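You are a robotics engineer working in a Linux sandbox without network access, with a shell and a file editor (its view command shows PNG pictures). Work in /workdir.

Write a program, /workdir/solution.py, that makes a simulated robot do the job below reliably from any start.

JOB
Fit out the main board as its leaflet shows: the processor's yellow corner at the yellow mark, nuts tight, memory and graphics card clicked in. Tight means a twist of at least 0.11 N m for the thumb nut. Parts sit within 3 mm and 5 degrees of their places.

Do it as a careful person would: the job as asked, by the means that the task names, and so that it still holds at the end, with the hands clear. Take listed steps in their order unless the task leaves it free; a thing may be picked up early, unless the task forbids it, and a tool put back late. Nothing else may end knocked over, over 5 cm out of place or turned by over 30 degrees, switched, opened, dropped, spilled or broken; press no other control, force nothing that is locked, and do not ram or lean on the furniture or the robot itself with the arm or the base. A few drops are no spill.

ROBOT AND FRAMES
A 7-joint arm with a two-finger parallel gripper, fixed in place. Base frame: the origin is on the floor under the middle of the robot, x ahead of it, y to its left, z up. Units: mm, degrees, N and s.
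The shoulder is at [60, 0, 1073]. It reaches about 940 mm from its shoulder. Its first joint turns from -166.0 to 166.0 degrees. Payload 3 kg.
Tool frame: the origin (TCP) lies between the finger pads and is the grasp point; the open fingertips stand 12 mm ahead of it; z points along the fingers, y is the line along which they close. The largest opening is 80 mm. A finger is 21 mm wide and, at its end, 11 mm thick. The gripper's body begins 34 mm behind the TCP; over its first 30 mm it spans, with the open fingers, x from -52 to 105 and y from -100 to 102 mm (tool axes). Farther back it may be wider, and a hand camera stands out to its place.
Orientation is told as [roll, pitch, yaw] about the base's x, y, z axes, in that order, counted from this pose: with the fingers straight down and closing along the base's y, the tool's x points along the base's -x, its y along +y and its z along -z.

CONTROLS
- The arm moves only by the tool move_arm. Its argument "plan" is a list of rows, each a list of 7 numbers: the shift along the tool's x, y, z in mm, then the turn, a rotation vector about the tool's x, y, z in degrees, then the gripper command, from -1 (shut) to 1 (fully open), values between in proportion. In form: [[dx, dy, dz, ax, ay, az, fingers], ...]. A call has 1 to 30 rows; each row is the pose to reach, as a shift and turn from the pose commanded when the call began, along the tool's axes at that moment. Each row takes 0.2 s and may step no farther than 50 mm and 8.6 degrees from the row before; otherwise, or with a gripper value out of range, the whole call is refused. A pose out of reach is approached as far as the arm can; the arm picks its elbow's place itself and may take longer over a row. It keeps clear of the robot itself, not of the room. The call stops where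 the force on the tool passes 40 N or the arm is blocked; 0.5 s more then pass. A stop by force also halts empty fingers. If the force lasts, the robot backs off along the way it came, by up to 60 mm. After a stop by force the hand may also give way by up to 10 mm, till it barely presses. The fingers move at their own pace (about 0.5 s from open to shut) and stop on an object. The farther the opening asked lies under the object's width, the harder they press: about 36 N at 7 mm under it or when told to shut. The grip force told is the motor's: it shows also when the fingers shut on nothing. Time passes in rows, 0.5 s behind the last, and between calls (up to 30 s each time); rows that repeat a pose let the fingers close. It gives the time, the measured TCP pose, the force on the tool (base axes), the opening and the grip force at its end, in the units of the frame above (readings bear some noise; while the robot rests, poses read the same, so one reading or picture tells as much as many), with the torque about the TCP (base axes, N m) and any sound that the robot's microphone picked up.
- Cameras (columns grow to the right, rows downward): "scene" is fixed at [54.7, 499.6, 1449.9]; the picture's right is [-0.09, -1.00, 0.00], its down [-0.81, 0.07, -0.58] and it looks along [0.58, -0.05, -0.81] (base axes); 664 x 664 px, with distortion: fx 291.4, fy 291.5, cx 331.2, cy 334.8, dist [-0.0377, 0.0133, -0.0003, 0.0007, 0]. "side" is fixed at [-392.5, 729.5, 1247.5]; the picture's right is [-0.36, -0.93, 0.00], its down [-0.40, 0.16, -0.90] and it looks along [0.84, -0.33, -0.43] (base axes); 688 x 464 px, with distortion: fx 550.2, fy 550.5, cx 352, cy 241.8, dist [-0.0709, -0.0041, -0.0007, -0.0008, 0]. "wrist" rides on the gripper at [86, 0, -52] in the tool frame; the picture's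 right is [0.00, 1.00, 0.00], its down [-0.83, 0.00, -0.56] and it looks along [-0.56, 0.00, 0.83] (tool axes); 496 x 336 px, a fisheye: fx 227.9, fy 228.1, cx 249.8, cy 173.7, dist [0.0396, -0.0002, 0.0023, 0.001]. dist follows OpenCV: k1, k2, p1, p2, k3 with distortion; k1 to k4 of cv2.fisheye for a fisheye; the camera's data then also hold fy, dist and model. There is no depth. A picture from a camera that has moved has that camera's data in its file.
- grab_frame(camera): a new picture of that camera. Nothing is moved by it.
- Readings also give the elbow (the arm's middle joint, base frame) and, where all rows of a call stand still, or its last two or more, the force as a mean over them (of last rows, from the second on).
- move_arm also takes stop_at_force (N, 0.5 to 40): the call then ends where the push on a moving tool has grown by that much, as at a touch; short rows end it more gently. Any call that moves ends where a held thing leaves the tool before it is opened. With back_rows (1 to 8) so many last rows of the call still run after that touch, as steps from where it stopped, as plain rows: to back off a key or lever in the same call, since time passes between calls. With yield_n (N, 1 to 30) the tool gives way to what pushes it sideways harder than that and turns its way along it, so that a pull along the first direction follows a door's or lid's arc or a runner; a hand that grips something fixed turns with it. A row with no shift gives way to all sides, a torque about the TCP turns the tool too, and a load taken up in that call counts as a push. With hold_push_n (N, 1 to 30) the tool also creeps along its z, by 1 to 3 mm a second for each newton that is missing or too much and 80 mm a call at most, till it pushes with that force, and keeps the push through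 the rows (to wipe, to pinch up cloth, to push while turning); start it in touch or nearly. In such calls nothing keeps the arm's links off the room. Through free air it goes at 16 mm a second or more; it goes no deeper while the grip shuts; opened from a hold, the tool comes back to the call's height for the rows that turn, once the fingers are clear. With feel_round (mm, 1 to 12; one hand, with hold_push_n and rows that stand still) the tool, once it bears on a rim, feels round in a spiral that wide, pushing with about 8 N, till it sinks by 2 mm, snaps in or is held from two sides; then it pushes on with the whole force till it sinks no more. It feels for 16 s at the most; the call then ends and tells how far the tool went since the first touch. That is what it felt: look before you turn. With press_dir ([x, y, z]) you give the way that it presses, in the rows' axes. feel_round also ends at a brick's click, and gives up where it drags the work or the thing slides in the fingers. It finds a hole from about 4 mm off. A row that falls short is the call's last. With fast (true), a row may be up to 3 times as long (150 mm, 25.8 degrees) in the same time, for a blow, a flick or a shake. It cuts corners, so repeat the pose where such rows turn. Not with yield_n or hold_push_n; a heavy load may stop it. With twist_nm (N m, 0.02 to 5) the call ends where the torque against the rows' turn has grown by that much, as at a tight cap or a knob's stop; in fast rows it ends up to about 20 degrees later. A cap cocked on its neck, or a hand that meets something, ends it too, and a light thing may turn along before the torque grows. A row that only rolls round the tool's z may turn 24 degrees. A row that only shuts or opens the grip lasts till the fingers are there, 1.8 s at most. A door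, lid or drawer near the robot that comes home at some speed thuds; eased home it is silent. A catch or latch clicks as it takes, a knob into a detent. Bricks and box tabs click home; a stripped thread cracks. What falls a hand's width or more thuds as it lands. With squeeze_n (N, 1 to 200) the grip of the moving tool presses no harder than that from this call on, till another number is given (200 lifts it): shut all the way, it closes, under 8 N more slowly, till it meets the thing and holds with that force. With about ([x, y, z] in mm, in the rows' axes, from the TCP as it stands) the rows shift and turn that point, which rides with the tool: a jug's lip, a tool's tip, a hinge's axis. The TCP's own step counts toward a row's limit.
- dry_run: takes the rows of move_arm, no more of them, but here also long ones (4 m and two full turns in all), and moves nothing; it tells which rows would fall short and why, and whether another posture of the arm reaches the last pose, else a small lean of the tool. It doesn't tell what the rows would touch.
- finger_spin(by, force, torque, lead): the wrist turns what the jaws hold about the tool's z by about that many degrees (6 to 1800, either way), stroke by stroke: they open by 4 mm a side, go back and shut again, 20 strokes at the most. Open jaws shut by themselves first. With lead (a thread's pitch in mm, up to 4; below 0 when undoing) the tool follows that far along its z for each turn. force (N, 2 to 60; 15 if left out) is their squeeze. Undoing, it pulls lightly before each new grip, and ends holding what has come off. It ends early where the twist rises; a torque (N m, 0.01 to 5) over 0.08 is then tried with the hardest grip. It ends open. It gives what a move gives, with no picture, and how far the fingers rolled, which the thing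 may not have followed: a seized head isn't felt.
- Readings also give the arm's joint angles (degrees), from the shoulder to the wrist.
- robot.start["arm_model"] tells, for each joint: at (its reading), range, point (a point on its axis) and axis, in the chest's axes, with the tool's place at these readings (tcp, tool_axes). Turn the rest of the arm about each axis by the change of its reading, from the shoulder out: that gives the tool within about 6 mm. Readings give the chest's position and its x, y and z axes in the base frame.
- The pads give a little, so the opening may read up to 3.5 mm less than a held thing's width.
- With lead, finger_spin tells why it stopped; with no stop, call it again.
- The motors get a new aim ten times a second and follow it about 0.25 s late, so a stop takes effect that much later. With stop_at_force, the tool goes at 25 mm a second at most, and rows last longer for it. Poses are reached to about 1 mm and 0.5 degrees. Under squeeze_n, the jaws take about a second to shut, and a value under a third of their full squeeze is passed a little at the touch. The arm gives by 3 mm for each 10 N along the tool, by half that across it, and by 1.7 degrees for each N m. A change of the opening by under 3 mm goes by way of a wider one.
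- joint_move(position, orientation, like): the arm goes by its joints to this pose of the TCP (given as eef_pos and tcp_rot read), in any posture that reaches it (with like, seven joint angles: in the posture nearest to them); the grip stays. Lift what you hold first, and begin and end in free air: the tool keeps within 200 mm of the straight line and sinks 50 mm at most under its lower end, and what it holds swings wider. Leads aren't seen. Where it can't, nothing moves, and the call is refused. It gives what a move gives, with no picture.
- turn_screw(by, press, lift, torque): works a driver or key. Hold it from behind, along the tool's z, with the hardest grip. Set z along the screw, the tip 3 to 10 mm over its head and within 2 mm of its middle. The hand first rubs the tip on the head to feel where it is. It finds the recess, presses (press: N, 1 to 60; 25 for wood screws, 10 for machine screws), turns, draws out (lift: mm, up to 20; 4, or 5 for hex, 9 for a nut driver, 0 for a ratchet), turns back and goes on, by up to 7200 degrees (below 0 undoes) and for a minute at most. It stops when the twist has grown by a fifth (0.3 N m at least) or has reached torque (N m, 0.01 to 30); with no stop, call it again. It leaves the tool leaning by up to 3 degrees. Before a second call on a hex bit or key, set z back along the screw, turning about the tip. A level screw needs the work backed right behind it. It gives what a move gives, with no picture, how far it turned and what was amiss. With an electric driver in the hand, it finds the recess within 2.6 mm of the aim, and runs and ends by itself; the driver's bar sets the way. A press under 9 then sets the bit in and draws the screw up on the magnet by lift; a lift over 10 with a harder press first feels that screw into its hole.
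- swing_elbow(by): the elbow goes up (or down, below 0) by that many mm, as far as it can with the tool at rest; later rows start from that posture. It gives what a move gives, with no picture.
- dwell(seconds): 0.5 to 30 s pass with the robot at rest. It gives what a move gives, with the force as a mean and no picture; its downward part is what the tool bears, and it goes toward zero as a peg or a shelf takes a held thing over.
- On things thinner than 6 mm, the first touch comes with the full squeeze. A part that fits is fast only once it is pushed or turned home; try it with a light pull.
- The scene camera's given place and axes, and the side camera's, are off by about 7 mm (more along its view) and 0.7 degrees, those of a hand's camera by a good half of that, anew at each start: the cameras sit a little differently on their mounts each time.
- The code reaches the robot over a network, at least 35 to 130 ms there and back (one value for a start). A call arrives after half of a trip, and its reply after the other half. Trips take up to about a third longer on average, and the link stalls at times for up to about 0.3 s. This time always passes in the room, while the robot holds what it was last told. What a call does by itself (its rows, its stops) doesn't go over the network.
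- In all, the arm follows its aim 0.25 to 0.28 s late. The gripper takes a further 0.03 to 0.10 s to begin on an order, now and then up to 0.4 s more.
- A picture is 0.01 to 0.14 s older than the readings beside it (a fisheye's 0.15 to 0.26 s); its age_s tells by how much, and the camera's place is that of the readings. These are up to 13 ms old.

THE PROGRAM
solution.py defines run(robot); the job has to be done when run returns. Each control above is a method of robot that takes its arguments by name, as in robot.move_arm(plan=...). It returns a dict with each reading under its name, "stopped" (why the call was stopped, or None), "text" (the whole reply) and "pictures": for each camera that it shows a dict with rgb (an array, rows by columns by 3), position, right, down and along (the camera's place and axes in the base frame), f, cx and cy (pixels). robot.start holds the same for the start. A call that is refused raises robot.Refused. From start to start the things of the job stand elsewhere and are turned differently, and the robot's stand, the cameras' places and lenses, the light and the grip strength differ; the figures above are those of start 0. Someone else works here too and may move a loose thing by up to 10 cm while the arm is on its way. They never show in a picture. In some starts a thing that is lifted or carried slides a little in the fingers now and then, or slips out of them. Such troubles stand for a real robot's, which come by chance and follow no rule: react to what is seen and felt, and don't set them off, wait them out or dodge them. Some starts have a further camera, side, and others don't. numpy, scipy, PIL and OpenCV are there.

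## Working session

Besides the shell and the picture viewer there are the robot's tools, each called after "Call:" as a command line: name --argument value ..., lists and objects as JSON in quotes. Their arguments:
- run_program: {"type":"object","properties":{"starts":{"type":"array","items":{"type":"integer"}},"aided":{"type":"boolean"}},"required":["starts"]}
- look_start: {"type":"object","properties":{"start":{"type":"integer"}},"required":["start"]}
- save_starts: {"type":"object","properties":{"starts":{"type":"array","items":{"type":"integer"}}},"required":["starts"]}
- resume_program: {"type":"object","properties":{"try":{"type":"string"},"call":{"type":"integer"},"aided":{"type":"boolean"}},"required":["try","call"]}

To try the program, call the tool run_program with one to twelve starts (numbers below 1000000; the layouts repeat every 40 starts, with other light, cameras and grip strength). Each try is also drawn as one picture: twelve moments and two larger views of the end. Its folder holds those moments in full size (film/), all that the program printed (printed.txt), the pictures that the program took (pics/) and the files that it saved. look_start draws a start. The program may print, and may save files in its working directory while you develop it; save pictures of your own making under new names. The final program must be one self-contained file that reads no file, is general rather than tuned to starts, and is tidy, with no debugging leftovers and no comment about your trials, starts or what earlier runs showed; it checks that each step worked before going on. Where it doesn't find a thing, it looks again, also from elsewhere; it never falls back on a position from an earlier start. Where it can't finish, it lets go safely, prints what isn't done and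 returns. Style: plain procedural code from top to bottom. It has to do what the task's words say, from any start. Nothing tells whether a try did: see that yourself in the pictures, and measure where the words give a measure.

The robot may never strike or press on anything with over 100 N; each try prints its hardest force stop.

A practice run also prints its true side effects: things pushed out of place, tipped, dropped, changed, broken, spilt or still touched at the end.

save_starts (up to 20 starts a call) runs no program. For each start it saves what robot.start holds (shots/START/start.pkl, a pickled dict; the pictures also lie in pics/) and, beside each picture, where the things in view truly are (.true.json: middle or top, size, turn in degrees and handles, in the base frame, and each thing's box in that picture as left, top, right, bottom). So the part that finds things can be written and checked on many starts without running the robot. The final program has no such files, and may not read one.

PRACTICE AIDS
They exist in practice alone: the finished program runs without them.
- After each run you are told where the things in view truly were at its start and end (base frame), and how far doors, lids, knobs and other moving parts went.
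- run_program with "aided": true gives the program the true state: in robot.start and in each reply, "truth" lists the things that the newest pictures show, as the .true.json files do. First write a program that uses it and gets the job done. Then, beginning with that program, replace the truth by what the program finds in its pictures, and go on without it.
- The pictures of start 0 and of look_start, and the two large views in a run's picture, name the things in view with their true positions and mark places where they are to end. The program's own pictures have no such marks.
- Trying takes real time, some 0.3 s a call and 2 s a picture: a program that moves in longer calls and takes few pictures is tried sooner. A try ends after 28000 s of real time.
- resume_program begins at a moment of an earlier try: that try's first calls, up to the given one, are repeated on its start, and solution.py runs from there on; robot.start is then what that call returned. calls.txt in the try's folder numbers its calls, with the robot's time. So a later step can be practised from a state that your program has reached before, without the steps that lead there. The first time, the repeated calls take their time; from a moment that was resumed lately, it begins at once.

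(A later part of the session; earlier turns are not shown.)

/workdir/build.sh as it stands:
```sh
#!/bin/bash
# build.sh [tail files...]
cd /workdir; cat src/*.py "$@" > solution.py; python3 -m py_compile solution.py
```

```bash
cd /workdir; cat src/60_handle.py
```

```text
# ---------------------------------------------------------------- picking up

def grip(x, y, z, yaw, pitch=0.0):
    """The tool in a part's frame: its fingertips' middle at a place, its fingers pointing down the part's z."""
    return shift(x, y, z) @ spin(z=yaw) @ spin(y=pitch) @ DOWNWARD @ shift(z=-12)


def lean_of(tool):
    return tilt_of(tool @ DOWNWARD)


def strain(pose):
    """A cost for tool poses at or beyond the arm's limits."""
    beyond = overreach(pose), abs(wrist_roll(pose) + 45) - 150, -28 - wrist_bend(pose)
    return np.maximum(beyond, 0) @ (10, 3, 3)


def awkwardness(tool):
    """A cost for coming down to a tool pose, whatever stands in the way."""
    return strain(tool) + strain(withdrawn(tool, 45)) + abs(wrist_roll(tool) + 20) / 30 + lean_of(tool) / 2


def crowding(tool, opening, things):
    """A cost for coming down to a tool pose close by things, or where the hand has met something before."""
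    room = room_along([withdrawn(tool, distance) for distance in (0, 12, 30)], hand_points(opening), things)
    met = [30 + 30 * (opening > wide - 2) for other, wide in state["met"]
           if gap(other, tool)[0] < 10 and abs(other[:3, 1] @ tool[:3, 1]) > 0.9 and other[2, 3] > tool[2, 3] - 2]
    return 4 * max(7 - room, 0) + 100 * max(0.5 - room, 0) + sum(met)


def cheapest(options, extra):
    """The least total cost of options (cost, choice) with a further cost that is slow to tell, and its choice."""
    best = np.inf, None
    for cost, choice in sorted(options, key=lambda option: option[0]):
        if cost < best[0]:
            best = min(best, (cost + extra(choice), choice), key=lambda option: option[0])
    return best


def nut_grips():
    """By the head, from above at best; a nut held otherwise is set down and taken anew, once or twice."""
    forms = [(0, 0, 0, 12), (12, 0, 0, 7), (30, 0, 0, 1),  # cost, pitch, the head beside the pads' middle, its depth
             *[(cost, k * pitch, 0, depth) for pitch in (7, 11, 15, 20, 27) for k in (-1, 1)
               for cost, depth in ((45, 8), (60, 1))],
             (45, -42, 5, 2), (90, -135, 5, 0), (90, 160, 0, 1),
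             *[(110 + abs(side) + 8 - 2 * depth, 90, side, depth) for side in (0, -7, 7) for depth in (2, 4)],
             *[(120, k * pitch, 0, 2) for pitch in (60, 75, 105, 120) for k in (-1, 1)]]
    heads = [(cost, shift(z=7) @ spin(y=pitch) @ DOWNWARD @ shift(side, 0, depth - 12), 15)
             for cost, pitch, side, depth in forms]
    ends = [(170 + abs(side), spin(x=90) @ grip(side, 0, -3, yaw), 26) for side in (0, -6, 6) for yaw in (0, 180)]
    return [(cost, spin(z=yaw) @ holding, width) for cost, holding, width in heads + ends for yaw in range(0, 360, 15)]


def slanted_grips(thickness, top, slant, depth):
    """Grips and widths for a leaning plate, thin along x: one pad so deep past its top, the other's tip on its face."""
    width = (thickness + depth * np.sin(np.radians(slant))) / np.cos(np.radians(slant))
    return [(shift(side * thickness / 2, 0, top) @ spin(y=-side * slant) @ grip(-side * width / 2, 0, -depth, yaw),
             width) for side in (-1, 1) for yaw in (90, 270)]


def stick_grips():
    """From above, either way up; at a slant if it leans; by its edges if it lies flat."""
    grips = [(cost + z, grip(0, 0, z, yaw), 7) for cost, yaw in ((0, 90), (20, 270)) for z in (0.5, 6)]
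    for slant in range(10, 66, 3):
        depth = min(31 * np.cos(np.radians(slant)) - 7 * np.sin(np.radians(slant)), 18)
        grips += [(50 + slant / 3 + 6 * max(slant - 58, 0), *way) for way in slanted_grips(7, 20.5, slant, depth)]
    grips += [(cost + 60, spin(y=180) @ holding, width) for cost, holding, width in grips]
    return grips + [(150 + abs(x) / 2 - 2 * depth, stick_face(side) @ grip(x, 0, -depth, yaw, pitch), 41)
                    for side in (-1, 1) for x in (0, -20, 20) for yaw in (0, 180)
                    for depth, pitch in ((2.6, 0), (9, 0), (0.5, -12), (0.5, 12))]


def card_grips():
    """From above; at a slant if it leans far."""
    grips = [(0, grip(-8, 0, 18, 0), 37), (20, grip(8, 0, 18, 180), 37)]
    return grips + [(80 + slant - 2 * depth + abs(x) / 10, shift(x) @ spin(z=90) @ holding, width)
                    for x in range(-60, 61, 6) for slant in (8, 16, 24, 32) for depth in (10, 15)
                    for holding, width in slanted_grips(37, 50, slant, depth)]


# The ways to hold each part: a cost, the tool in the part's frame, and the width between the fingers.
GRIPS = {
    "processor": [(cost, grip(0, 0, z, yaw), 40) for cost, z in ((0, -3.5), (25, -2), (45, -1))
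                  for yaw in (0, 90, 180, 270)],
    "water block": [(cost + abs(pitch) / 3, grip(0, 0, z + abs(pitch) / 4, yaw, pitch), 50)
                    for cost, z in ((0, -7), (10, -3)) for pitch in (0, -8, 8, -16, 16) for yaw in (0, 90, 180, 270)],
    "thumb nut": nut_grips(),
    "memory stick": stick_grips(),
    "graphics card": card_grips(),
}


def ready(kind, holding):
    """Tells whether a part can be fitted in this grip."""
    return kind == "water block" or lean_of(holding) < 5


def seats(kind, place, holding):
    """The part's possible frames on the board, each with a cost for this grip."""
    yaws = {"water block": (0, 180), "thumb nut": range(0, 360, 15)}.get(kind, (0,))
    return [(awkwardness(state["board"] @ place @ spin(z=yaw) @ holding), place @ spin(z=yaw)) for yaw in yaws]


def bystanders(place):
    """Beside the holder, things that the job does not use may stand close to a part."""
    x, y, _ = carry(inverse(state["holder"]), place)
    beside = abs(x) > 122.5 and ground_under(place) == TABLE_Z
    return [(state["holder"], [block_of(x + np.sign(x) * 122, y, 100, 200, -9, 49)])] if beside else []


def plan_grasp(part, place):
    """The best grip for a loose part: its cost, and the tool in the part's frame with the width and the opening."""
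    kind, pose, things = part["kind"], part["pose"], obstacles(but=part)
    unknown = bystanders(pose[:3, 3])

    def extra(choice):
        holding, _, opening = choice
        cost = crowding(pose @ holding, opening, things)
        cost += np.clip(-8 * room_along([pose @ holding], hand_points(opening), unknown), 0, 50)
        if kind != "thumb nut" and ready(kind, holding):
            cost += min(seat_cost for seat_cost, _ in seats(kind, place, holding))
        elif kind != "thumb nut" and tilt_of(pose) < 4:
            cost += 200
        return cost

    options = []
    for cost, holding, width in GRIPS[kind]:
        tool = pose @ holding
        if lean_of(tool) < 53 and abs(tool[2, 1]) < {"thumb nut": 0.14, "graphics card": 0.75}.get(kind, 0.5):
            cost += awkwardness(tool)
            options += [(cost, (holding, width, width + 12)), (cost + 20, (holding, width, width + 6))]
    return cheapest(options, extra)


def has_fallen(part):
    return part["slack"] == FALLEN_SLACK or on_board(part["pose"][:3, 3])


def see_again(part, views):
    """Brings a loose part's pose up to date from close pictures. Tells by how much it changed."""
    kind, before = part["kind"], part["pose"]
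    spot, mix, least, size = PARTS[kind]["spot"]
    shown = plainest(kind, views, before[:3, 3])
    found = [loose_fit(kind, before, shown, part["slack"])]
    found[0]["share"] += 0.02
    if found[0]["share"] < 0.67 or kind == "thumb nut" or has_fallen(part):
        near = patches(shown[-1], carry(before, spot), 30, mix, least, size, 1)
        found += [sighting(kind, views, patch) for patch in near or [carry(before, spot)]]
    seen = clearest(found)
    debug("see", kind, P(seen["pose"]), [round(f["share"], 2) for f in found], "fallen" * (seen["slack"] == FALLEN_SLACK))
    if seen["share"] < (0.47 if has_fallen(seen) or kind == "memory stick" else 0.52):
        forget(part)
        if seen["share"] < 0.4:
            state["empty"].append((kind, carry(before, spot)))
        raise Trouble(f"the {kind} is no longer where it was seen")
    part.update(seen)
    return gap(before, part["pose"])


def see_held(view):
    """Brings the held part's pose in the hand up to date from a picture; it may have slid since it was gripped."""
    held, tool = state["held"], view["tool"]
    outline = PARTS[held["kind"]]["outline"]
    pose, share = fit(outline, tool @ held["gripped"], [view], (0.4, 0.7, 0.4, 0.5, 0.3, 0.7), (4, 3, 2, 2), axes=tool)
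    if share < 0.85 * held["share"]:
        slid = [raised(tool @ held["gripped"], z) for z in np.arange(-25, 6, 2.5)]
        other = best_fit(outline, slid, [view], (0.6, 0.7, 2, 0.7, 2, 0.7), reaches=(5, 4, 3, 2, 2), axes=tool)
        debug("slid?", round(share, 2), round(other[1], 2))
        if other[1] > share + 0.12:
            pose, share = other
            held["gripped"] = inverse(tool) @ pose
    debug("held", D(inverse(tool) @ pose @ inverse(held["pose"])), round(share, 2))
    if share < 0.4 or not holds():
        raise Trouble(f"the {held['kind']} is not seen in the hand")
    held.update(pose=inverse(tool) @ pose, share=max(share, 0.75))


def hold(part, width):
    """Notes that the fingers have shut on a part."""
    gripped = inverse(state["tool"]) @ part["pose"]
    state["held"] = {"kind": part["kind"], "pose": gripped, "gripped": gripped, "width": width, "share": 0.85,
                     "from": part["pose"], "loosely": False, "troubles": 0}
    brief("shut")
    if not holds():
        raise Trouble(f"the fingers missed the {part['kind']}")


def holds():
    """Tells whether the fingers stand as wide as the held part is."""
    return abs(state["width"] + 1 - state["held"]["width"]) < 3


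def reach_round(tool, name):
    """Lowers the open fingers gently round a thing."""
    settle(withdrawn(tool, 40), 1.2)
    if not move(withdrawn(tool, 1), step=4, stop_at_force=6) and state["tool"][2, 3] > tool[2, 3] + 1.5:
        state["met"].append((tool, state["opening"]))
        raise Trouble(f"the hand met something on its way to the {name}")
    settle(tool, 0.6)


def scoop(kind, holding):
    """Squeezes a leaning part lightly while the hand rises, till it stands straight between the pads."""
    thickness, tips, squeeze = {"memory stick": (7, 12, 4), "graphics card": (37, 34, 18)}[kind]
    set_fingers(0, squeeze)
    for _ in range(20):
        brief("scoop")
        if state["width"] < thickness + 1.5:
            break
        move(raised(state["aim"], 3), step=1, rest=2)
    set_fingers(0)
    flip = spin(y=180 * (lean_of(holding) > 90))
    holding = flip @ holding
    x, y, _ = holding[:3, 0] * (holding[:3, 0] @ holding[:3, 3])
    hold({"kind": kind, "pose": state["tool"] @ inverse(flip @ grip(x, y, tips, yaw_of(holding)))}, thickness)
    state["held"]["loosely"] = True


def look_closely(part):
    """Looks at a loose part from nearby, at a fallen one from two sides. Returns the views."""
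    middle = part["pose"][:3, 3]
    along = {"memory stick": 1, "graphics card": 0}.get(part["kind"])
    yaw = bearing(middle) if along is None else np.degrees(np.arctan2(*part["pose"][1::-1, along]))
    turn = -55 if wrap(yaw - bearing(middle)) > 0 else 55
    views = [look(middle, 150, yaw + turn, 50)]
    known, holder = part["share"] > CLEAR, state["holder"]
    if not has_fallen(part) and see_again(part, views)[0] > 12 and known:
        find_holder()
        if gap(holder, state["holder"])[0] > 5:
            raise Trouble("the parts holder has been moved")
        middle, part["slack"] = part["pose"][:3, 3], FALLEN_SLACK
    if has_fallen(part):
        views.append(look(middle, 150, yaw - turn, 50))
        see_again(part, views)
    return views


def reach_for(part, views, plan):
    """Puts the open fingers round a loose part, by a plan that is made anew if the part is seen to lie otherwise."""
    for _ in range(3):
        cost, choice = plan()
        if cost > 400:
            raise Trouble(f"the {part['kind']} cannot be reached where it lies")
        holding, width, opening = choice
        debug("grasp", part["kind"], round(cost), D(holding), "w %.0f %.0f" % (width, opening), "tool", P(part["pose"] @ holding @ DOWNWARD))
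        set_fingers(opening)
        travel(withdrawn(part["pose"] @ holding, 45))
        views.append(snap())
        if np.less(see_again(part, views), (4, 8)).all():
            break
    reach_round(part["pose"] @ holding, part["kind"])
    forget(part)
    return holding, width


def pick_up(kind, place):
    """Takes a loose part of this kind and lifts it clear; a graphics card that lies too flat is only tipped up."""
    part = min(loose_parts(kind), key=lambda part: plan_grasp(part, place)[0] + 300 * (part["share"] < SURE))
    views = look_closely(part)
    if kind == "graphics card" and plan_grasp(part, place)[0] > 400:
        return raise_card(part, views)
    holding, width = reach_for(part, views, lambda: plan_grasp(part, place))
    if kind in ("memory stick", "graphics card") and 20 < abs(lean_of(holding) - 90) < 85:
        scoop(kind, holding)
    else:
        set_fingers(0)
        hold(part, width)
    go(raised(state["aim"], 25), step=6, rest=2)


# ---------------------------------------------------------------- setting down and taking anew

def let_go(opening=None):
    """Opens the fingers a little and draws them up."""
    state["held"] = None
    set_fingers(opening or state["width"] + 8)
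    go(raised(state["aim"], 45), step=15, rest=2)


def touch_down(tool, margin):
    """Lowers the held part till it touches, which is expected within a margin of this tool pose."""
    travel(raised(tool, margin + 20))
    if move(raised(tool, margin), step=4, stop_at_force=5):
        settle(raised(tool, margin), 1.0)
        move(raised(tool, -margin), step=1.2, stop_at_force=3)
    brief("touch down " + D(inverse(tool) @ state["tool"]))
    if not holds():
        raise Trouble(f"the {state['held']['kind']} has left the hand")


def set_down(pose, rest):
    """Leaves the held part at a pose, from which it is expected to come to a rest."""
    kind = state["held"]["kind"]
    touch_down(pose @ inverse(state["held"]["pose"]), 8)
    let_go()
    expect(kind, rest)


def cheapest_stand(poses, extra=lambda pose: 0):
    """Of poses on the holder for the held part, the one that suits the hand and keeps clear of the loose parts."""
    held, things = state["held"], obstacles()
    points = box_points(PARTS[held["kind"]]["boxes"], 8)

    def further(pose):
        room = clearance(carry(pose, points), loose_things(state["loose"]))
        return crowding(pose @ inverse(held["pose"]), held["width"] + 8, things) + 10 * max(18 - room, 0) + extra(pose)

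    return cheapest([(awkwardness(pose @ inverse(held["pose"])), pose) for pose in poses], further)[1]


def nut_rise(pose):
    """How high a nut's middle lies over its lowest point."""
    return max(radius * np.hypot(*pose[:2, 2]) - z * pose[2, 2] for z, radius in ((-13, 5), (1, 7.9), (13, 7.9)))


def settled_nut(pose):
    """The pose in which a nut comes to rest when it is let go."""
    heading = np.degrees(np.arctan2(pose[1, 2], pose[0, 2]))
    rest = frame(pose[:3, 3], (0, 0, heading)) @ spin(y=0 if tilt_of(pose) < 20 else 90 if tilt_of(pose) < 140 else 180)
    return raised(rest, nut_rise(rest) - nut_rise(pose))


def turn_nut(place):
    """Sets a nut that is held aslant down on the holder: upright if the hand can lean that far, else on its side."""
    held = state["held"]["pose"]
    askew = np.degrees(np.arctan2(-held[0, 2], -held[2, 2])) if abs(held[1, 2]) < 0.7 else 90
    upright = abs(askew) < 50
    lean = -np.clip(askew, -39, 39) if upright else np.sign(askew) * np.clip(abs(askew), 90, 110) - askew
    spots = ([(*PEDESTAL, 9), (45, 0, 6)] if upright else []) + [(x, y, 0) for x in (15, 90) for y in (-75, -50)]
    turns = yawed(range(0, 360, 20), spin(y=lean) @ DOWNWARD @ frame(turn=turn_of(held)))
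    poses = [raised(shift(*carry(state["holder"], spot)) @ turn, nut_rise(turn)) for spot in spots for turn in turns]
    pose = cheapest_stand(poses, lambda pose: 0 if upright else
                          plan_grasp({"kind": "thumb nut", "pose": settled_nut(pose)}, place)[0])
    debug("turn nut", round(askew), round(lean), P(pose), "tool", P(pose @ inverse(held) @ DOWNWARD))
    set_down(pose, settled_nut(pose))


def topple_stick():
    """Sets a memory stick that is held upside down on the holder at a slant, so that it falls flat."""
    upended = shift(z=20.5) @ spin(y=180)
    feet = [state["holder"] @ shift(x, -40) @ spin(z=yaw) @ shift(20.5) for x in (0, 96) for yaw in (0, 180)]
    slanted = [spin(y=-20) @ upended @ spin(z=turn) for turn in (0, 180)]
    pose = cheapest_stand([foot @ part for foot in feet for part in slanted])
    foot = min(feet, key=lambda foot: gap(foot, pose)[0])
    debug("topple", D(inverse(state["holder"]) @ pose))
    set_down(pose, raised(foot @ spin(y=-70) @ inverse(foot) @ pose, 3.5))


def lean_stick():
    """Lays a flat memory stick half over a pair of the holder's clips, so that it tips into the gap beside them."""
    side = -np.sign(state["held"]["pose"][2, 0])
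    flat = spin(z=90 + 90 * side) @ spin(y=-90 * side)  # the same face up, and its top toward x
    poses = [state["holder"] @ shift(-72.5, -6) @ spin(z=yaw) @ shift(8.5, 0, 18.5) @ flat for yaw in (0, 180)]
    aside = [state["holder"] @ shift(95, -30, 3.5) @ spin(z=yaw) @ flat for yaw in (0, 180)]
    pose = cheapest_stand(poses + aside, lambda pose: 100 * (pose[2, 3] < HOLDER_Z + 10))
    debug("lean stick", D(inverse(state["holder"]) @ pose))
    tipped_over = raised(pose, -6) @ spin(y=30 * side)
    set_down(pose, tipped_over if pose[2, 3] > HOLDER_Z + 10 else pose)


def put_aside():
    """Sets the held part down, a nut on a free spot of the holder and another part where it was taken."""
    held, pose = state["held"], state["held"]["from"]
    if held["kind"] == "thumb nut":
        turns = yawed(range(0, 360, 30), DOWNWARD @ frame(turn=turn_of(held["pose"])))
        pose = cheapest_stand([raised(shift(*carry(state["holder"], (x, y, 0))) @ turn, nut_rise(turn))
                               for x in (15, 90) for y in (-75, -50) for turn in turns])
    set_down(pose, pose)


def grip_anew():
    """Stands the held memory stick on the holder, upright between the loosened pads, and grips it anew."""
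    yaw = 90 if state["held"]["pose"][0, 1] < 0 else 270
    pose = cheapest_stand([state["holder"] @ shift(x, -40, 20.5) @ spin(z=turn) for x in (0, 95) for turn in (0, 180)])
    tool = pose @ grip(0, 0, 0.5, yaw)
    touch_down(tool, 16)
    state["held"] = None
    set_fingers(9.5)
    settle(tool, 0.6)
    set_fingers(0)
    pose, _ = fit(memory_outline, pose, [snap()], (5, 0.5, 0.4, 0.5, 0.3, 0.7), (10, 7, 5, 3, 2, 2), axes=state["tool"])
    debug("anew", D(inverse(tool) @ pose), round(_, 2))
    hold({"kind": "memory stick", "pose": pose}, 7)
    go(raised(state["aim"], 25), step=6, rest=2)
```

```bash
cd /workdir; cat src/65_drag.py src/67_card.py
```

```text
# ---------------------------------------------------------------- bringing things within reach

# Sturdy places to pinch, with their widths and the fingers' opening: the board's port block and power socket,
# and the holder's empty processor stand.
BOARD_HANDLES = [*[(grip(95.5, y, 9.5, yaw), 17, 26) for y in (-70, -29, 12) for yaw in (90, 270)],
                 *[(grip(-94.5, y, 4, yaw), 11, 16.5) for y in (-55, -30) for yaw in (90, 270)]]
HOLDER_HANDLES = [(grip(*PEDESTAL, 2.5, yaw), 30, 39) for yaw in (90, 270)]


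def drag(name, handles, way, lift=0.0):
    """Pinches the board or the holder and slides it over the table, with all that lies on it."""
    things, options = obstacles(), []
    for holding, width, opening in handles:
        tool = state[name] @ holding
        options.append((awkwardness(tool) + strain(shift(*way) @ tool), (tool, width, opening)))
    cost, (tool, width, opening) = cheapest(options, lambda handle: crowding(handle[0], handle[2], things))
    debug("drag", name, way, width, round(cost))
    if cost > 150:
        raise Trouble(f"the {name} cannot be reached")
    set_fingers(opening)
    travel(raised(tool, 45))
    reach_round(tool, name)
    set_fingers(0)
    start, aim = state["tool"][:3, 3], state["aim"]
    slide = [raised(aim, lift), *path(raised(aim, lift), raised(shift(*way) @ aim, lift), 5), *[shift(*way) @ aim] * 3]
    arrived = abs(state["width"] + 1 - width) < 3 and follow(slide, stop_at_force=25)
    brief("dragged")
    moved = shift(*((state["tool"][:3, 3] - start) * (1, 1, 0)))
    if name == "holder":
        for part in state["loose"]:
            part["pose"] = moved @ part["pose"] if on_holder(part["pose"][:3, 3]) else part["pose"]
        state["drawn"] = moved @ state["drawn"]
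    state[name] = moved @ state[name]
    let_go(opening)
    if not arrived:
        state["met"].append((tool, opening))
        raise Trouble(f"the {name} did not slide")


def way_in(tools, points, others):
    """The slide toward the table's front that brings the tool poses within reach, and its points past other things."""
    options = []
    for turn in (0, -15, 15, -30, 30):
        direction = carry(spin(z=yaw_of(state["holder"]) + turn), (0, -1, 0))
        for length in range(20, 150, 5):
            if max(overreach(shift(*(length * direction)) @ tool) for tool in tools) < -10:
                room = min(clearance(points + step * direction, others) for step in range(5, length + 1, 5))
                options.append((abs(turn) + length + 100 * max(3 - room, 0), length * direction))
                break
    if not options:
        raise Trouble("a place is too far away")
    return min(options, key=lambda option: option[0])[1]


def fetch_board():
    """Draws the board nearer if a place on it that is still to be filled lies out of reach."""
    tools = [raised(state["board"] @ place @ GRIPS[kind][0][1], height)
             for kind, place in STEPS[len(state["fitted"]):] for height in (0, 45)]
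    if max(map(overreach, tools)) > 0:
        points = carry(state["board"], box_points(BOARD_BOXES[:1], 10))
        way = way_in(tools, points, [(state["holder"], HOLDER_BOXES[:1])] + loose_things(state["loose"]))
        check_board()
        drag("board", BOARD_HANDLES, way)
        check_board()


def fetch_holder(kind):
    """Draws the holder nearer if a part of this kind stands on it out of reach."""
    parts = [part for part in loose_parts(kind) if on_holder(part["pose"][:3, 3])]
    poses = [part["pose"] if tilt_of(part["pose"]) < 10 else shift(*part["pose"][:3, 3]) @ shift(z=-10)
             for part in parts]
    if kind == "graphics card" and parts:
        poses.append(state["holder"] @ shift(*CARD_HOME))
    tools = [raised(pose @ GRIPS[kind][0][1], height) for pose in poses for height in (0, 45)]
    if tools and max(map(overreach, tools)) > 0:
        points = carry(state["holder"], box_points(HOLDER_BOXES[:1], 10))
        beside = [part for part in state["loose"] if not on_holder(part["pose"][:3, 3])]
        way = way_in(tools, points, [(state["board"], BOARD_BOXES[:1])] + loose_things(beside))
        find_holder()
        drag("holder", HOLDER_HANDLES, way)


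def return_holder():
    """Slides the holder back by as much as it was drawn, with its front lifted over the table's edge."""
    way = -state["drawn"][:3, 3]
    if np.linalg.norm(way) > 15:
        find_holder()
        drag("holder", HOLDER_HANDLES, way, 6)




# ---------------------------------------------------------------- a fallen graphics card

def bracket_grip(slant):
    """The tool on the end of the card's bracket: from the top at slant 0, from the stripes' side at 90."""
    corner = shift(84, -18.5, 51.5) @ spin(x=max(slant - 90, 0)) @ shift(y=12)
    return corner @ spin(x=min(slant, 90)) @ grip(0, 10.5, 0, 270)


def tipping(pose):
    """The card's and the tool's poses as a card is tipped up from its fan, over its cover's edge, then its contacts."""
    cover, contacts = shift(0, 18.5, -45.2), shift(0, -14, -56.4)
    cards = [pose @ cover @ spin(x=angle) @ inverse(cover) for angle in np.linspace(0, 71, 27)]
    cards += [cards[-1] @ contacts @ spin(x=angle) @ inverse(contacts) for angle in np.linspace(2.5, 38.5, 16)]
    return cards, [card @ bracket_grip(max(104 - 3.4 * index, 27)) for index, card in enumerate(cards)]


def pull_card(part, way):
    """Slides a card that lies flat over the table, under the shut fingertips."""
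    touch = part["pose"] @ shift(0, -18.5, -12)
    tool = min((touch @ spin(x=slant) @ grip(0, 10.5, 0, 270) for slant in range(90, 136, 5)), key=awkwardness)
    debug("pull", P(tool @ DOWNWARD), overreach(tool), way)
    set_fingers(0)
    travel(raised(tool, 20))
    if move(raised(tool, -5), step=2, stop_at_force=4):
        raise Trouble("the graphics card is not felt where it was seen")
    follow(path(state["aim"], shift(*way) @ state["aim"], 4), hold_push_n=8, press_dir=downward())
    brief("pulled " + D(inverse(tool) @ state["tool"]))
    go(raised(state["aim"], 45), step=5, rest=2)
    part["pose"] = shift(*way) @ part["pose"]


def lean_card(part, views):
    """Pinches the bracket of the flat card lightly, and tips the card over till it leans on the holder's rear clips."""
    reach_for(part, views, lambda: (0, (bracket_grip(104), 1.5, 14)))
    set_fingers(0, squeeze=5)
    cards, tools = tipping(part["pose"])
    brief("pinched " + D(inverse(state["holder"]) @ cards[-1] @ shift(0, -14, -56.4)))
    debug("over", [round(overreach(p)) for p in tools[::4]], [round(wrist_bend(p)) for p in tools[::4]])
    tipped_up = 0.5 < state["width"] < 3 and follow(tools[1:] + tools[-1:], stop_at_force=9)
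    brief("tipped")
    let_go(14)
    expect("graphics card", cards[-1])
    if not tipped_up:
        raise Trouble("the graphics card did not tip up")


def raise_card(part, views):
    """Takes a card that lies flat behind the holder a step on: it is pulled square to the holder, or leaned on it."""
    find_holder()
    foot = inverse(state["holder"]) @ part["pose"] @ shift(0, 18.5, -45.2) @ spin(x=90)
    space, front = foot[1, 3] - 160, -state["holder"][:3, 1]
    short = 1.15 * max(map(overreach, tipping(part["pose"])[1]))
    debug("raise card", D(foot), short)
    if tilt_of(foot) > 8 or abs(yaw_of(foot)) > 45 or abs(foot[0, 3]) > 120 or space < -5:
        raise Trouble("the graphics card cannot be raised where it lies")
    if short > 0 or abs(yaw_of(foot)) > 2.5 or abs(foot[0, 3]) > 35:
        if short + 8 > space:
            drag("holder", HOLDER_HANDLES, front * (short + 12 - space))
        aside = (np.clip(foot[0, 3], -20, 20) - foot[0, 3]) * state["holder"][:3, 0]
        pull_card(part, aside + front * (max(short + 12, space) + 6))
    else:
        if abs(space - 38) > 1:
            drag("holder", HOLDER_HANDLES, front * (38 - space))
        lean_card(part, views)


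def stow_card():
    """Stands the held card between its clips on the holder."""
    held, pose = state["held"], state["holder"] @ shift(*CARD_HOME)
    travel(raised(pose, 52) @ inverse(held["pose"]))
    swings = [state["tool"] @ spin(y=angle) @ held["pose"] for angle in (0, -5, 5, -10, 10)]
    seen, share = best_fit(card_outline, swings, [snap()], (4, 0.5, 4, 0.5, 4, 0.5),
                           reaches=(9, 7, 5, 3, 2), axes=state["tool"])
    debug("stow", D(inverse(state["tool"] @ held["pose"]) @ seen), round(share, 2))
    if share > 0.5:
        held["pose"] = inverse(state["tool"]) @ seen
    tool = pose @ inverse(held["pose"])
    touch_down(tool, 32)
    if state["tool"][2, 3] > tool[2, 3] + 10:
        push_down(8, 3, feel_round=3)
        brief("feel " + D(inverse(tool) @ state["tool"]))
    if state["tool"][2, 3] > tool[2, 3] + 10:
        raise Trouble("the graphics card does not go between its clips")
    let_go()
    expect("graphics card", pose)
```

```bash
cd /workdir; cat src/70_fit.py; cat dev/tail_common.py; cat dev/lg.sh
```

```text
# ---------------------------------------------------------------- fitting

# For each part: the height over its seat from which it is aimed, how exactly, and the height under which it is in.
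ENTRY = {"processor": (5.5, 0.35, 1.95), "water block": (15, 0.7, 4), "thumb nut": (13.5, 0.5, 6.2),
         "memory stick": (14, 0.6, 7), "graphics card": (14, 0.5, 2.5)}
PITCH = 0.8  # of the studs' thread
TIGHT = 0.11  # N m


def over(seat, height):
    """The tool's pose with the held part so high over its seat."""
    return raised(state["board"] @ seat, height) @ inverse(state["held"]["pose"])


def offset_from(seat):
    """The held part's frame, told from its seat."""
    return inverse(state["board"] @ seat) @ state["tool"] @ state["held"]["pose"]


def aim_at(seat, height, within):
    """Holds the part exactly over its seat, by pictures that show both."""
    for _ in range(4):
        settle(over(seat, height), within)
        view = snap()
        see_held(view)
        if not see_board(view):
            raise Trouble("the main board is no longer where it was seen")
        debug("aim", D(offset_from(seat)))
        if np.linalg.norm(offset_from(seat)[:2, 3]) < within and offset_from(seat)[2, 3] > height - 2:
            return


def set_in(place):
    """Carries the held part to its place and lowers it in. Returns the seat that it took."""
    kind = state["held"]["kind"]
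    aim_height, within, inside = ENTRY[kind]
    for _ in range(3):
        seat = cheapest(seats(kind, place, inverse(state["held"]["pose"])),
                        lambda seat: crowding(over(seat, 4), state["width"] + 9, obstacles()))[1]
        travel(over(seat, aim_height + 18))
        view = snap()
        see_held(view)
        if see_board(view):
            break
        check_board()
    for attempt in range(4):
        aim_at(seat, aim_height, within)
        move(over(seat, -3), step=1.2, stop_at_force=4)
        brief("down " + D(offset_from(seat)))
        if offset_from(seat)[2, 3] > inside:
            push_down(9 if kind in ("memory stick", "graphics card") else 4, 7)
            brief("lean " + D(offset_from(seat)))
        if offset_from(seat)[2, 3] > inside and attempt and not state["clicked"]:
            push_down(7, 3, feel_round=1.5)
            brief("feel " + D(offset_from(seat)))
        on_socket = kind == "processor" and attempt and offset_from(seat)[2, 3] < 3  # the fingertips may bear on it
        if offset_from(seat)[2, 3] <= inside or on_socket or state["clicked"]:
            return seat
        go(raised(state["aim"], aim_height - offset_from(seat)[2, 3]), step=3)
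    raise Trouble(f"the {kind} does not go in")


def press_home():
    """Pushes the held part down till its latch has clicked, and eases off."""
    for force in (15, 22, 28):
        push_down(force, 8)
        brief("press")
        if state["clicked"] and force > 15:
            break
    push_down(2, 3)
    if not state["clicked"]:
        raise Trouble(f"the {state['held']['kind']} did not click in")


def see_fitted(kind, seat, view, heights=(0,)):
    """A part's frame told from its seat, and the share of its outline that shows there."""
    see_board(view)
    place = state["board"] @ seat
    pose, share = best_fit(PARTS[kind]["outline"], [raised(place, z) for z in heights], [view], (1, 1, 2, 1, 1, 1))
    debug("fitted?", kind, D(inverse(place) @ pose), round(share, 2))
    return inverse(place) @ pose, share


def spin_nut(seat, height, **options):
    """One run of finger_spin on a nut so high over its seat. Tells whether the twist rose to the torque asked."""
    set_fingers(24)
    tips = carry(state["board"] @ seat, (0, 0, 17.3 + max(height, 0)))
    settle(frame(tips, (0, 0, yaw_of(state["tool"]))) @ DOWNWARD, 0.6)
    reply = note(state["robot"].finger_spin(lead=PITCH, **options))
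    state.update(aim=state["tool"], opening=state["width"])
    brief("spin %s " % options + D(inverse(state["board"] @ seat) @ state["tool"] @ DOWNWARD))
    return "twist" in (reply["stopped"] or "")


def nut_height(seat):
    """How high the nut under the hand stands over its seat."""
    offset, share = see_fitted("thumb nut", seat, snap(), (0, 2, 4, 6))
    if share < 0.45 or np.linalg.norm(offset[:2, 3]) > 3:
        raise Trouble("the thumb nut is not on its stud")
    return offset[2, 3]


def tighten(seat, height):
    """Spins the nut down its stud, draws it up with the hardest grip, and tests its twist."""
    state["held"] = None
    for _ in range(6):
        angle = float(np.clip(360 * (height + 0.8) / PITCH, 300, 1200))
        seated = spin_nut(seat, height, by=angle, force=20, torque=0.08)
        height = nut_height(seat)
        if seated and height < 1.2:
            break
    for reserve in (0.02, 0.015, 0.01, 0.005):
        spin_nut(seat, 0, by=400, force=60, torque=2 * TIGHT)
        if spin_nut(seat, 0, by=60, force=60, torque=TIGHT + reserve) and nut_height(seat) < 1.2:
            return
    raise Trouble("the thumb nut does not get tight")


def check_fitted(kind, seat):
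    """Looks whether a part sits in its place, if need be from a second side."""
    view = snap()
    for turn in (50, -50, None):
        offset, share = see_fitted(kind, seat, view)
        distance, angle = gap(np.eye(4), offset)
        if share > 0.5 and distance < 2.2 and angle < 1.7:
            return
        if turn:
            middle = (state["board"] @ seat)[:3, 3]
            view = look(middle, 170, bearing(middle) + turn, 55)
    raise Trouble(f"the {kind} does not sit in its place")


def take(kind, place):
    """Gets a part into the hand; it is set down and taken anew till it is held as it has to be."""
    for _ in range(16):
        held = state["held"]
        if not held:
            fetch_board()
            if kind in ("memory stick", "graphics card"):
                fetch_holder(kind)
            pick_up(kind, place)
        elif kind == "memory stick" and lean_of(held["pose"]) > 135:
            topple_stick()
        elif held["loosely"] and kind == "memory stick":
            grip_anew()
        elif held["loosely"]:
            stow_card()
        elif ready(kind, inverse(held["gripped"])):
            return
        elif kind == "thumb nut":
            turn_nut(place)
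        else:
            lean_stick()
    raise Trouble(f"the {kind} could not be stood upright")


def clear_holder():
    """Stands the graphics card back between its clips if it has fallen across the holder."""
    kind, place = STEPS[-1]
    cards = [part["pose"] for part in state["loose"] if part["kind"] == kind]
    if any(tilt_of(card) > 10 and on_holder(card[:3, 3]) for card in cards):
        fetch_holder(kind)
        find_holder()
        state["loose"] = [part for part in state["loose"] if part["kind"] != "memory stick"]
        for home in PARTS["memory stick"]["homes"]:  # they may stand hidden under it
            expect("memory stick", state["holder"] @ shift(*home))
        pick_up(kind, place)
    if state["held"]:
        stow_card()
        survey()


def resume(kind):
    """Looks at a part that has been let go at its seat. Tells whether it could be finished there."""
    seat, state["placed"] = state["placed"], None
    middle = (state["board"] @ seat)[:3, 3]
    offset, share = see_fitted(kind, seat, look(middle, 150, bearing(middle) + 30, 50), (0, 3, 6, 9))
    if share > 0.5 and kind == "thumb nut":
        state["placed"] = seat
        set_fingers(24)
        travel(frame(middle + (0, 0, 60), (0, 0, bearing(middle) + 45)) @ DOWNWARD)
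        tighten(seat, offset[2, 3])
        return True
    if share > 0.5:
        expect(kind, state["board"] @ seat @ offset)
    return False


def install(kind, place):
    """Takes a part and fits it."""
    if state["placed"] is None or not resume(kind):
        take(kind, place)
        state["clicked"] = False
        seat = set_in(place)
        if kind in ("memory stick", "graphics card"):
            press_home()
        state["placed"] = seat
        if kind == "thumb nut":
            tighten(seat, offset_from(seat)[2, 3])
    let_go()
    check_fitted(kind, state["placed"])
    state["fitted"].append((kind, state["placed"]))
    state["placed"] = None


# ---------------------------------------------------------------- the job

def recover():
    """After a trouble: frees the hand, rises, and looks where the things are now."""
    where, lost = state["tool"][:3, 3], state["held"] is not None and not holds()
    if lost:
        state.update(held=None, empty=[])
    if not state["held"]:
        set_fingers(max(state["opening"], state["width"] + 5))
    move(raised(state["aim"], max(CLEAR_Z + 20 - where[2], 0)), step=8)
    check_board()
    if state["held"]:
        state["held"]["troubles"] += 1
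        if state["held"]["troubles"] > 1:
            put_aside()
    if not state["held"] and state["placed"] is None and len(state["fitted"]) < len(STEPS):
        set_fingers(80)
        survey([STEPS[len(state["fitted"])][0]], [np.r_[where[:2], BOARD_Z]] if lost else [])


def persist(action, *arguments):
    """Does a step, and tries again after a trouble."""
    for attempt in range(10):
        try:
            if attempt:
                recover()
            return action(*arguments)
        except Trouble as trouble:
            debug("TROUBLE", trouble)
            brief()
            last = trouble
    raise last


def run(robot):
    begin(robot)
    home = state["tool"]
    try:
        calibrate()
        survey()
        for kind, place in STEPS:
            debug("=====", kind)
            if kind not in ("processor", "graphics card"):
                persist(clear_holder)
            persist(install, kind, place)
    except (Trouble, Impasse, robot.Refused) as trouble:
        left = ", ".join(kind for kind, _ in STEPS[len(state["fitted"]):])
        print(f"Stopped: {trouble}. Not fitted: {left}.")
    try:
        if state["held"] and holds():
            put_aside()
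        persist(return_holder)
        travel(home)
    except (Trouble, Impasse, robot.Refused) as trouble:
        print(f"Not tidied up: {trouble}.")


# ======== development hooks
import pickle, time, traceback, glob, os
np.set_printoptions(suppress=True, precision=2, linewidth=200)
_print = print
_out = open("log.txt", "w", buffering=1)
def debug(*a, only=True, **k):
    if only: _print(*a, file=_out)
def print(*a, **k):
    debug(*a)
    if str(a[0] if a else "").startswith(("Stopped", "Not ", "END")): _print(*a)
LOG = {"views": [], "marks": {}, "calls": 0}
_snap = snap
def snap():
    v = _snap()
    import inspect
    v["tag"] = "/".join(f.function for f in inspect.stack()[1:5][::-1]); v["n"] = len(LOG["views"]); v["time"] = state["reply"]["time"]
    LOG["views"].append(dict(v, image=None, mount=state["mount"], board=state.get("board"), holder=state.get("holder"), held=dict(state["held"]) if state["held"] else None, fitted=list(state["fitted"])))
    print("  #%d t=%.0f"%(v["n"],v["time"]))
    return v
class Counted:
    def __init__(s, r): s.r = r; s.start = r.start; s.Refused = r.Refused
    def __getattr__(s, n):
        f = getattr(s.r, n)
        def g(*a, **k):
            LOG["calls"] += 1
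            t = time.time(); r = f(*a, **k); c = LOG.setdefault("real", {}).setdefault(n, [0, 0]); c[0] += 1; c[1] += time.time() - t
            if r.get("stopped") and "changed by as much" not in r["stopped"] and "twist" not in r["stopped"]:
                import inspect
                print("   STOP", "/".join(f.function for f in inspect.stack()[1:6][::-1]), r["stopped"], r.get("stops so far"), "t", r.get("time"), r["contact_force"], r["eef_pos"])
            if r.get("heard"): print("   heard", r["heard"], "t", r.get("time"))
            return r
        return g
def plain(): return {k: v for k, v in state.items() if k not in ("robot",)}
def mark(name):
    import copy
    LOG["marks"][name] = (LOG["calls"], copy.deepcopy({k: (v if k != "reply" else {a: b for a, b in v.items() if a != "pictures"}) for k, v in plain().items()}))
    print("MARK", name, "call", LOG["calls"], "t", state["reply"]["time"])
def restore(robot, run, name):
    L = pickle.load(open(glob.glob(f"/workdir/runs/{run}*/log.pkl")[0], "rb"))
    LOG["calls"], s = L["marks"][name]
    state.update(s); state["robot"] = Counted(robot)
def dump():
    LOG["state"] = {k: v for k, v in plain().items() if k != "reply"}
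    pickle.dump(LOG, open("log.pkl", "wb"))
def P(T):
    return "(%.2f %.2f %.2f | yaw %.2f tilt %.2f)" % (*T[:3, 3], yaw_of(T), tilt_of(T))
def D(T): return "(%.2f %.2f %.2f | %.2f %.2f %.2f)" % (*T[:3, 3], *turn_of(T))
def brief(t=""):
    r = state["reply"]
    skip = ('stopped','text','time','eef_pos','tcp_rot','contact_force','mean force','moment','width','gripper_force','joint angles','elbow','chest position','chest axes','pictures','truth','stopped in row',"joints allow a turn about the tool's z of",'stops so far','arm_model')
    print(t, "t", r["time"], "F", r.get("mean force", r["contact_force"]), "M", r["moment"], "w", r["width"], r["gripper_force"], "|", (r["stopped"] or "")[:60], {k: str(v)[:200] for k, v in r.items() if k not in skip and not k.startswith('stopped')} or "")
def truth(name):
    out = {}
    for cam in ("scene", "side"):
        for t in state["robot"].grab_frame(camera=cam)["truth"]:
            if t["name"] == name: out[tuple(t["centre"])] = shift(*t["centre"]) @ spin(z=t["yaw"])
    return list(out.values())
_run = run
def trial(robot): _run(Counted(robot))
T0 = time.time()
def run(robot):
    try: trial(robot)
    except Exception: traceback.print_exc(file=_out); _print("EXC", traceback.format_exc()[-300:])
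    finally:
        print("END real %.0f cpu %.0f" % (time.time() - T0, time.process_time()), {k: (v[0], round(v[1])) for k, v in LOG.get("real", {}).items()}, "fitted", len(state.get("fitted", []))); dump()
#!/bin/bash
# lg.sh run_start [from-pattern count]
grep -v '^  #\|^held\|^board\|^aim' /workdir/runs/$1/log.txt | sed -e 's/ M \[[^]]*\]//' -e 's/stopped in row \([0-9]*\): the force on the tool changed by as much a*/TOUCH \1/' -e 's/the twist at the wrist rose to the torque asked for/TWIST/' -e "s/'fingers rolled'/rolled/" | cut -c1-190
```

```bash
cd /workdir; ls runs | tail -30; ls runs/032_start200; cat runs/032_start200/printed.txt | head -60; df -h . | tail -1
```

```text
029_start39
030_start37
030_start4
030_start41
030_start44
030_start52
030_start55
030_start56
030_start61
030_start67
030_start72
030_start78
030_start82
031_start118
031_start158
031_start43
031_start47
031_start81
032_start200
032_start201
032_start202
032_start203
032_start204
032_start205
032_start206
032_start207
032_start208
032_start209
032_start210
032_start211
calls.txt
film
film.png
pics
printed.txt
solution.py
/dev/vda        252G  3.4G   78G   5% /
```

```bash
cd /workdir; ./build.sh dev/tail_common.py
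```

```text
(no output)
```

Call:
run_program --starts '[241,281,238,242,215,216]'

```text
start 241: the program ran to its end; ended at 1645 s after 441 calls; force stops 0; side effects: none; picture: runs/033_start241/film.png
truly, at the start (base frame, mm): main board middle [525.0, 299.0, 765.0], turned -58.0 degrees; processor middle [306.0, 414.0, 760.0], turned -46.0 degrees; water block middle [383.0, 448.0, 762.0], turned 44.0 degrees; thumb nut middle [55.0, 562.0, 753.0], turned 110.0 degrees; thumb nut middle [92.0, 538.0, 753.0], turned -68.0 degrees; thumb nut middle [238.0, 374.0, 753.0], turned -33.0 degrees; thumb nut middle [212.0, 401.0, 753.0], turned 25.0 degrees; memory stick middle [281.0, 607.0, 769.0], turned -46.0 degrees; memory stick middle [315.0, 572.0, 769.0], turned -46.0 degrees; graphics card middle [362.0, 563.0, 789.0], turned 47.0 degrees; arcade stick case middle [37.0, 759.0, 786.0], turned -45.0 degrees; parts holder middle [352.0, 540.0, 759.0], turned -46.0 degrees
truly, at the end (base frame, mm): main board middle [523.0, 299.0, 765.0], turned -58.0 degrees; processor middle [503.0, 287.0, 773.0], turned -59.0 degrees; water block middle [503.0, 287.0, 787.0], turned -58.0 degrees; thumb nut middle [516.0, 340.0, 794.0], turned 8.0 degrees; thumb nut middle [449.0, 299.0, 794.0], turned 150.0 degrees; thumb nut middle [556.0, 274.0, 794.0], turned -166.0 degrees; thumb nut middle [490.0, 233.0, 794.0], turned 116.0 degrees; memory stick middle [539.0, 228.0, 790.0], turned -58.0 degrees; memory stick middle [467.0, 345.0, 790.0], turned -59.0 degrees; graphics card middle [597.0, 332.0, 826.0], turned -58.0 degrees; arcade stick case middle [37.0, 759.0, 786.0], turned -45.0 degrees; parts holder middle [350.0,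 543.0, 759.0], turned -47.0 degrees
END real 1257 cpu 195 {'grab_frame': (103, 129), 'move_arm': (318, 400), 'finger_spin': (20, 490)} fitted 9

start 281: the program ran to its end; ended at 1793 s after 472 calls; force stops 0; side effects: none; picture: runs/033_start281/film.png
truly, at the start (base frame, mm): main board middle [525.0, 299.0, 765.0], turned -58.0 degrees; processor middle [306.0, 414.0, 760.0], turned -46.0 degrees; water block middle [383.0, 448.0, 762.0], turned 44.0 degrees; thumb nut middle [55.0, 562.0, 753.0], turned 110.0 degrees; thumb nut middle [92.0, 538.0, 753.0], turned -68.0 degrees; thumb nut middle [238.0, 374.0, 753.0], turned -33.0 degrees; thumb nut middle [212.0, 401.0, 753.0], turned 25.0 degrees; memory stick middle [281.0, 607.0, 769.0], turned -46.0 degrees; memory stick middle [315.0, 572.0, 769.0], turned -46.0 degrees; graphics card middle [362.0, 563.0, 789.0], turned 47.0 degrees; parts holder middle [352.0, 540.0, 759.0], turned -46.0 degrees; glue stick middle [361.0, 806.0, 788.0], turned -45.0 degrees; arcade stick case middle [37.0, 759.0, 786.0], turned -45.0 degrees
truly, at the end (base frame, mm): main board middle [522.0, 298.0, 765.0], turned -58.0 degrees; processor middle [502.0, 285.0, 773.0], turned -58.0 degrees; water block middle [501.0, 285.0, 787.0], turned -58.0 degrees; thumb nut middle [514.0, 339.0, 794.0], turned 16.0 degrees; thumb nut middle [555.0, 273.0, 794.0], turned 158.0 degrees; thumb nut middle [448.0, 298.0, 794.0], turned -161.0 degrees; thumb nut middle [489.0, 232.0, 794.0], turned 126.0 degrees; memory stick middle [538.0, 227.0, 790.0], turned -58.0 degrees; memory stick middle [465.0, 344.0, 790.0], turned -58.0 degrees; graphics card middle [596.0, 332.0, 826.0], turned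 -58.0 degrees; parts holder middle [352.0, 540.0, 759.0], turned -47.0 degrees; glue stick middle [361.0, 806.0, 788.0], turned -45.0 degrees; arcade stick case middle [37.0, 759.0, 786.0], turned -45.0 degrees
END real 1394 cpu 172 {'grab_frame': (102, 133), 'move_arm': (348, 437), 'finger_spin': (22, 597)} fitted 9

start 238: the program ran to its end; ended at 2350 s after 634 calls; force stops 0; side effects: none; picture: runs/033_start238/film.png
truly, at the start (base frame, mm): main board middle [457.0, 367.0, 765.0], turned -127.0 degrees; processor middle [248.0, 506.0, 760.0], turned -48.0 degrees; water block middle [369.0, 617.0, 764.0], turned -107.0 degrees; thumb nut middle [93.0, 661.0, 753.0], turned 164.0 degrees; thumb nut middle [159.0, 593.0, 762.0], turned -48.0 degrees; thumb nut middle [124.0, 562.0, 748.0], turned -47.0 degrees; thumb nut middle [207.0, 539.0, 762.0], turned -48.0 degrees; memory stick middle [228.0, 701.0, 769.0], turned -48.0 degrees; memory stick middle [261.0, 664.0, 769.0], turned -48.0 degrees; graphics card middle [483.0, 762.0, 758.0], turned -56.0 degrees; keycap middle [591.0, 163.0, 746.0], turned -50.0 degrees; keycap middle [630.0, 202.0, 746.0], turned -39.0 degrees; keycap middle [628.0, 126.0, 746.0], turned -42.0 degrees; keycap middle [669.0, 240.0, 746.0], turned -50.0 degrees; keycap middle [667.0, 165.0, 746.0], turned -45.0 degrees; keycap middle [706.0, 204.0, 746.0], turned -42.0 degrees
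truly, at the end (base frame, mm): main board middle [454.0, 366.0, 765.0], turned -127.0 degrees; processor middle [435.0, 380.0, 773.0], turned -127.0 degrees; water block middle [434.0, 380.0, 787.0], turned -127.0 degrees; thumb nut middle [380.0, 373.0, 794.0], turned 10.0 degrees; thumb nut middle [443.0, 326.0, 794.0], turned -87.0 degrees; thumb nut middle [490.0, 388.0, 794.0], turned -44.0 degrees; thumb nut middle [427.0, 435.0, 794.0], turned -108.0 degrees; memory stick middle [393.0, 325.0, 790.0], turned -127.0 degrees; memory stick middle [477.0, 435.0, 790.0], turned -127.0 degrees; graphics card middle [512.0, 309.0, 826.0], turned -127.0 degrees; keycap middle [591.0, 163.0, 746.0], turned -50.0 degrees; keycap middle [630.0, 202.0, 746.0], turned -39.0 degrees; keycap middle [628.0, 126.0, 746.0], turned -42.0 degrees; keycap middle [669.0, 240.0, 746.0], turned -50.0 degrees; keycap middle [667.0, 165.0, 746.0], turned -45.0 degrees; keycap middle [706.0, 204.0, 746.0], turned -42.0 degrees
END real 1762 cpu 349 {'grab_frame': (130, 154), 'move_arm': (482, 613), 'finger_spin': (22, 599)} fitted 9

start 242: the program ran to its end; ended at 1799 s after 546 calls; force stops 0; side effects: none; picture: runs/033_start242/film.png
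truly, at the start (base frame, mm): main board middle [664.0, 430.0, 765.0], turned 144.0 degrees; processor middle [449.0, 531.0, 760.0], turned -46.0 degrees; water block middle [525.0, 624.0, 767.0], turned -46.0 degrees; thumb nut middle [379.0, 639.0, 762.0], turned 49.0 degrees; thumb nut middle [264.0, 662.0, 753.0], turned 49.0 degrees; thumb nut middle [428.0, 615.0, 762.0], turned -71.0 degrees; thumb nut middle [362.0, 509.0, 753.0], turned -120.0 degrees; memory stick middle [423.0, 725.0, 769.0], turned -46.0 degrees; memory stick middle [457.0, 688.0, 769.0], turned -46.0 degrees; graphics card middle [579.0, 739.0, 805.0], turned -46.0 degrees; parts holder middle [494.0, 657.0, 759.0], turned -46.0 degrees
truly, at the end (base frame, mm): main board middle [640.0, 415.0, 765.0], turned 149.0 degrees; processor middle [652.0, 435.0, 773.0], turned 149.0 degrees; water block middle [652.0, 435.0, 787.0], turned -31.0 degrees; thumb nut middle [599.0, 422.0, 794.0], turned -6.0 degrees; thumb nut middle [639.0, 489.0, 794.0], turned -15.0 degrees; thumb nut middle [706.0, 449.0, 794.0], turned -130.0 degrees; thumb nut middle [666.0, 382.0, 794.0], turned 167.0 degrees; memory stick middle [593.0, 471.0, 790.0], turned 149.0 degrees; memory stick middle [712.0, 400.0, 790.0], turned 149.0 degrees; graphics card middle [589.0, 351.0, 826.0], turned 149.0 degrees; parts holder middle [494.0, 659.0, 759.0], turned -48.0 degrees
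END real 1245 cpu 80 {'grab_frame': (114, 142), 'move_arm': (412, 475), 'finger_spin': (20, 531)} fitted 9

start 215: the program ran to its end; ended at 1518 s after 465 calls; force stops 0; side effects: none; picture: runs/033_start215/film.png
truly, at the start (base frame, mm): main board middle [703.0, 359.0, 765.0], turned -78.0 degrees; processor middle [471.0, 459.0, 760.0], turned -44.0 degrees; water block middle [543.0, 556.0, 767.0], turned -44.0 degrees; thumb nut middle [408.0, 543.0, 762.0], turned -124.0 degrees; thumb nut middle [321.0, 498.0, 753.0], turned -174.0 degrees; thumb nut middle [410.0, 493.0, 762.0], turned 84.0 degrees; thumb nut middle [378.0, 447.0, 753.0], turned 13.0 degrees; memory stick middle [437.0, 652.0, 769.0], turned -44.0 degrees; memory stick middle [472.0, 617.0, 769.0], turned -44.0 degrees; graphics card middle [592.0, 672.0, 805.0], turned -44.0 degrees
truly, at the end (base frame, mm): main board middle [683.0, 339.0, 765.0], turned -81.0 degrees; processor middle [659.0, 335.0, 773.0], turned -81.0 degrees; water block middle [659.0, 335.0, 787.0], turned -81.0 degrees; thumb nut middle [704.0, 303.0, 794.0], turned 138.0 degrees; thumb nut middle [692.0, 380.0, 794.0], turned -88.0 degrees; thumb nut middle [626.0, 291.0, 794.0], turned -55.0 degrees; thumb nut middle [615.0, 368.0, 794.0], turned 14.0 degrees; memory stick middle [670.0, 266.0, 790.0], turned -81.0 degrees; memory stick middle [648.0, 404.0, 790.0], turned -81.0 degrees; graphics card middle [764.0, 341.0, 826.0], turned -81.0 degrees
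END real 1054 cpu 45 {'grab_frame': (92, 115), 'move_arm': (355, 400), 'finger_spin': (18, 482)} fitted 9

start 216: the program ran to its end; ended at 1711 s after 512 calls; force stops 0; side effects: none; picture: runs/033_start216/film.png
truly, at the start (base frame, mm): main board middle [717.0, 459.0, 765.0], turned -119.0 degrees; processor middle [444.0, 517.0, 760.0], turned -43.0 degrees; water block middle [550.0, 619.0, 766.0], turned 137.0 degrees; thumb nut middle [307.0, 772.0, 753.0], turned 125.0 degrees; thumb nut middle [325.0, 580.0, 762.0], turned 37.0 degrees; thumb nut middle [416.0, 586.0, 762.0], turned -134.0 degrees; thumb nut middle [368.0, 511.0, 748.0], turned 138.0 degrees; memory stick middle [405.0, 709.0, 769.0], turned -43.0 degrees; memory stick middle [442.0, 676.0, 769.0], turned -43.0 degrees; graphics card middle [560.0, 734.0, 805.0], turned -43.0 degrees; keycap middle [697.0, 198.0, 746.0], turned -50.0 degrees; keycap middle [734.0, 161.0, 746.0], turned -42.0 degrees; keycap middle [736.0, 237.0, 746.0], turned -39.0 degrees; keycap middle [773.0, 200.0, 746.0], turned -45.0 degrees; keycap middle [775.0, 276.0, 746.0], turned -50.0 degrees
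truly, at the end (base frame, mm): main board middle [664.0, 401.0, 765.0], turned -120.0 degrees; processor middle [644.0, 413.0, 773.0], turned -120.0 degrees; water block middle [644.0, 413.0, 787.0], turned 61.0 degrees; thumb nut middle [658.0, 360.0, 794.0], turned 71.0 degrees; thumb nut middle [629.0, 466.0, 794.0], turned 7.0 degrees; thumb nut middle [590.0, 398.0, 794.0], turned 166.0 degrees; thumb nut middle [697.0, 428.0, 794.0], turned -22.0 degrees; memory stick middle [610.0, 353.0, 790.0], turned -120.0 degrees; memory stick middle [678.0, 473.0, 790.0], turned -120.0 degrees; graphics card middle [729.0, 352.0, 826.0], turned -120.0 degrees; keycap middle [697.0, 198.0, 746.0], turned -50.0 degrees; keycap middle [734.0, 161.0, 746.0], turned -42.0 degrees; keycap middle [736.0, 237.0, 746.0], turned -39.0 degrees; keycap middle [773.0, 200.0, 746.0], turned -45.0 degrees; keycap middle [775.0, 276.0, 746.0], turned -50.0 degrees
END real 1205 cpu 72 {'grab_frame': (107, 134), 'move_arm': (385, 439), 'finger_spin': (20, 551)} fitted 9
```

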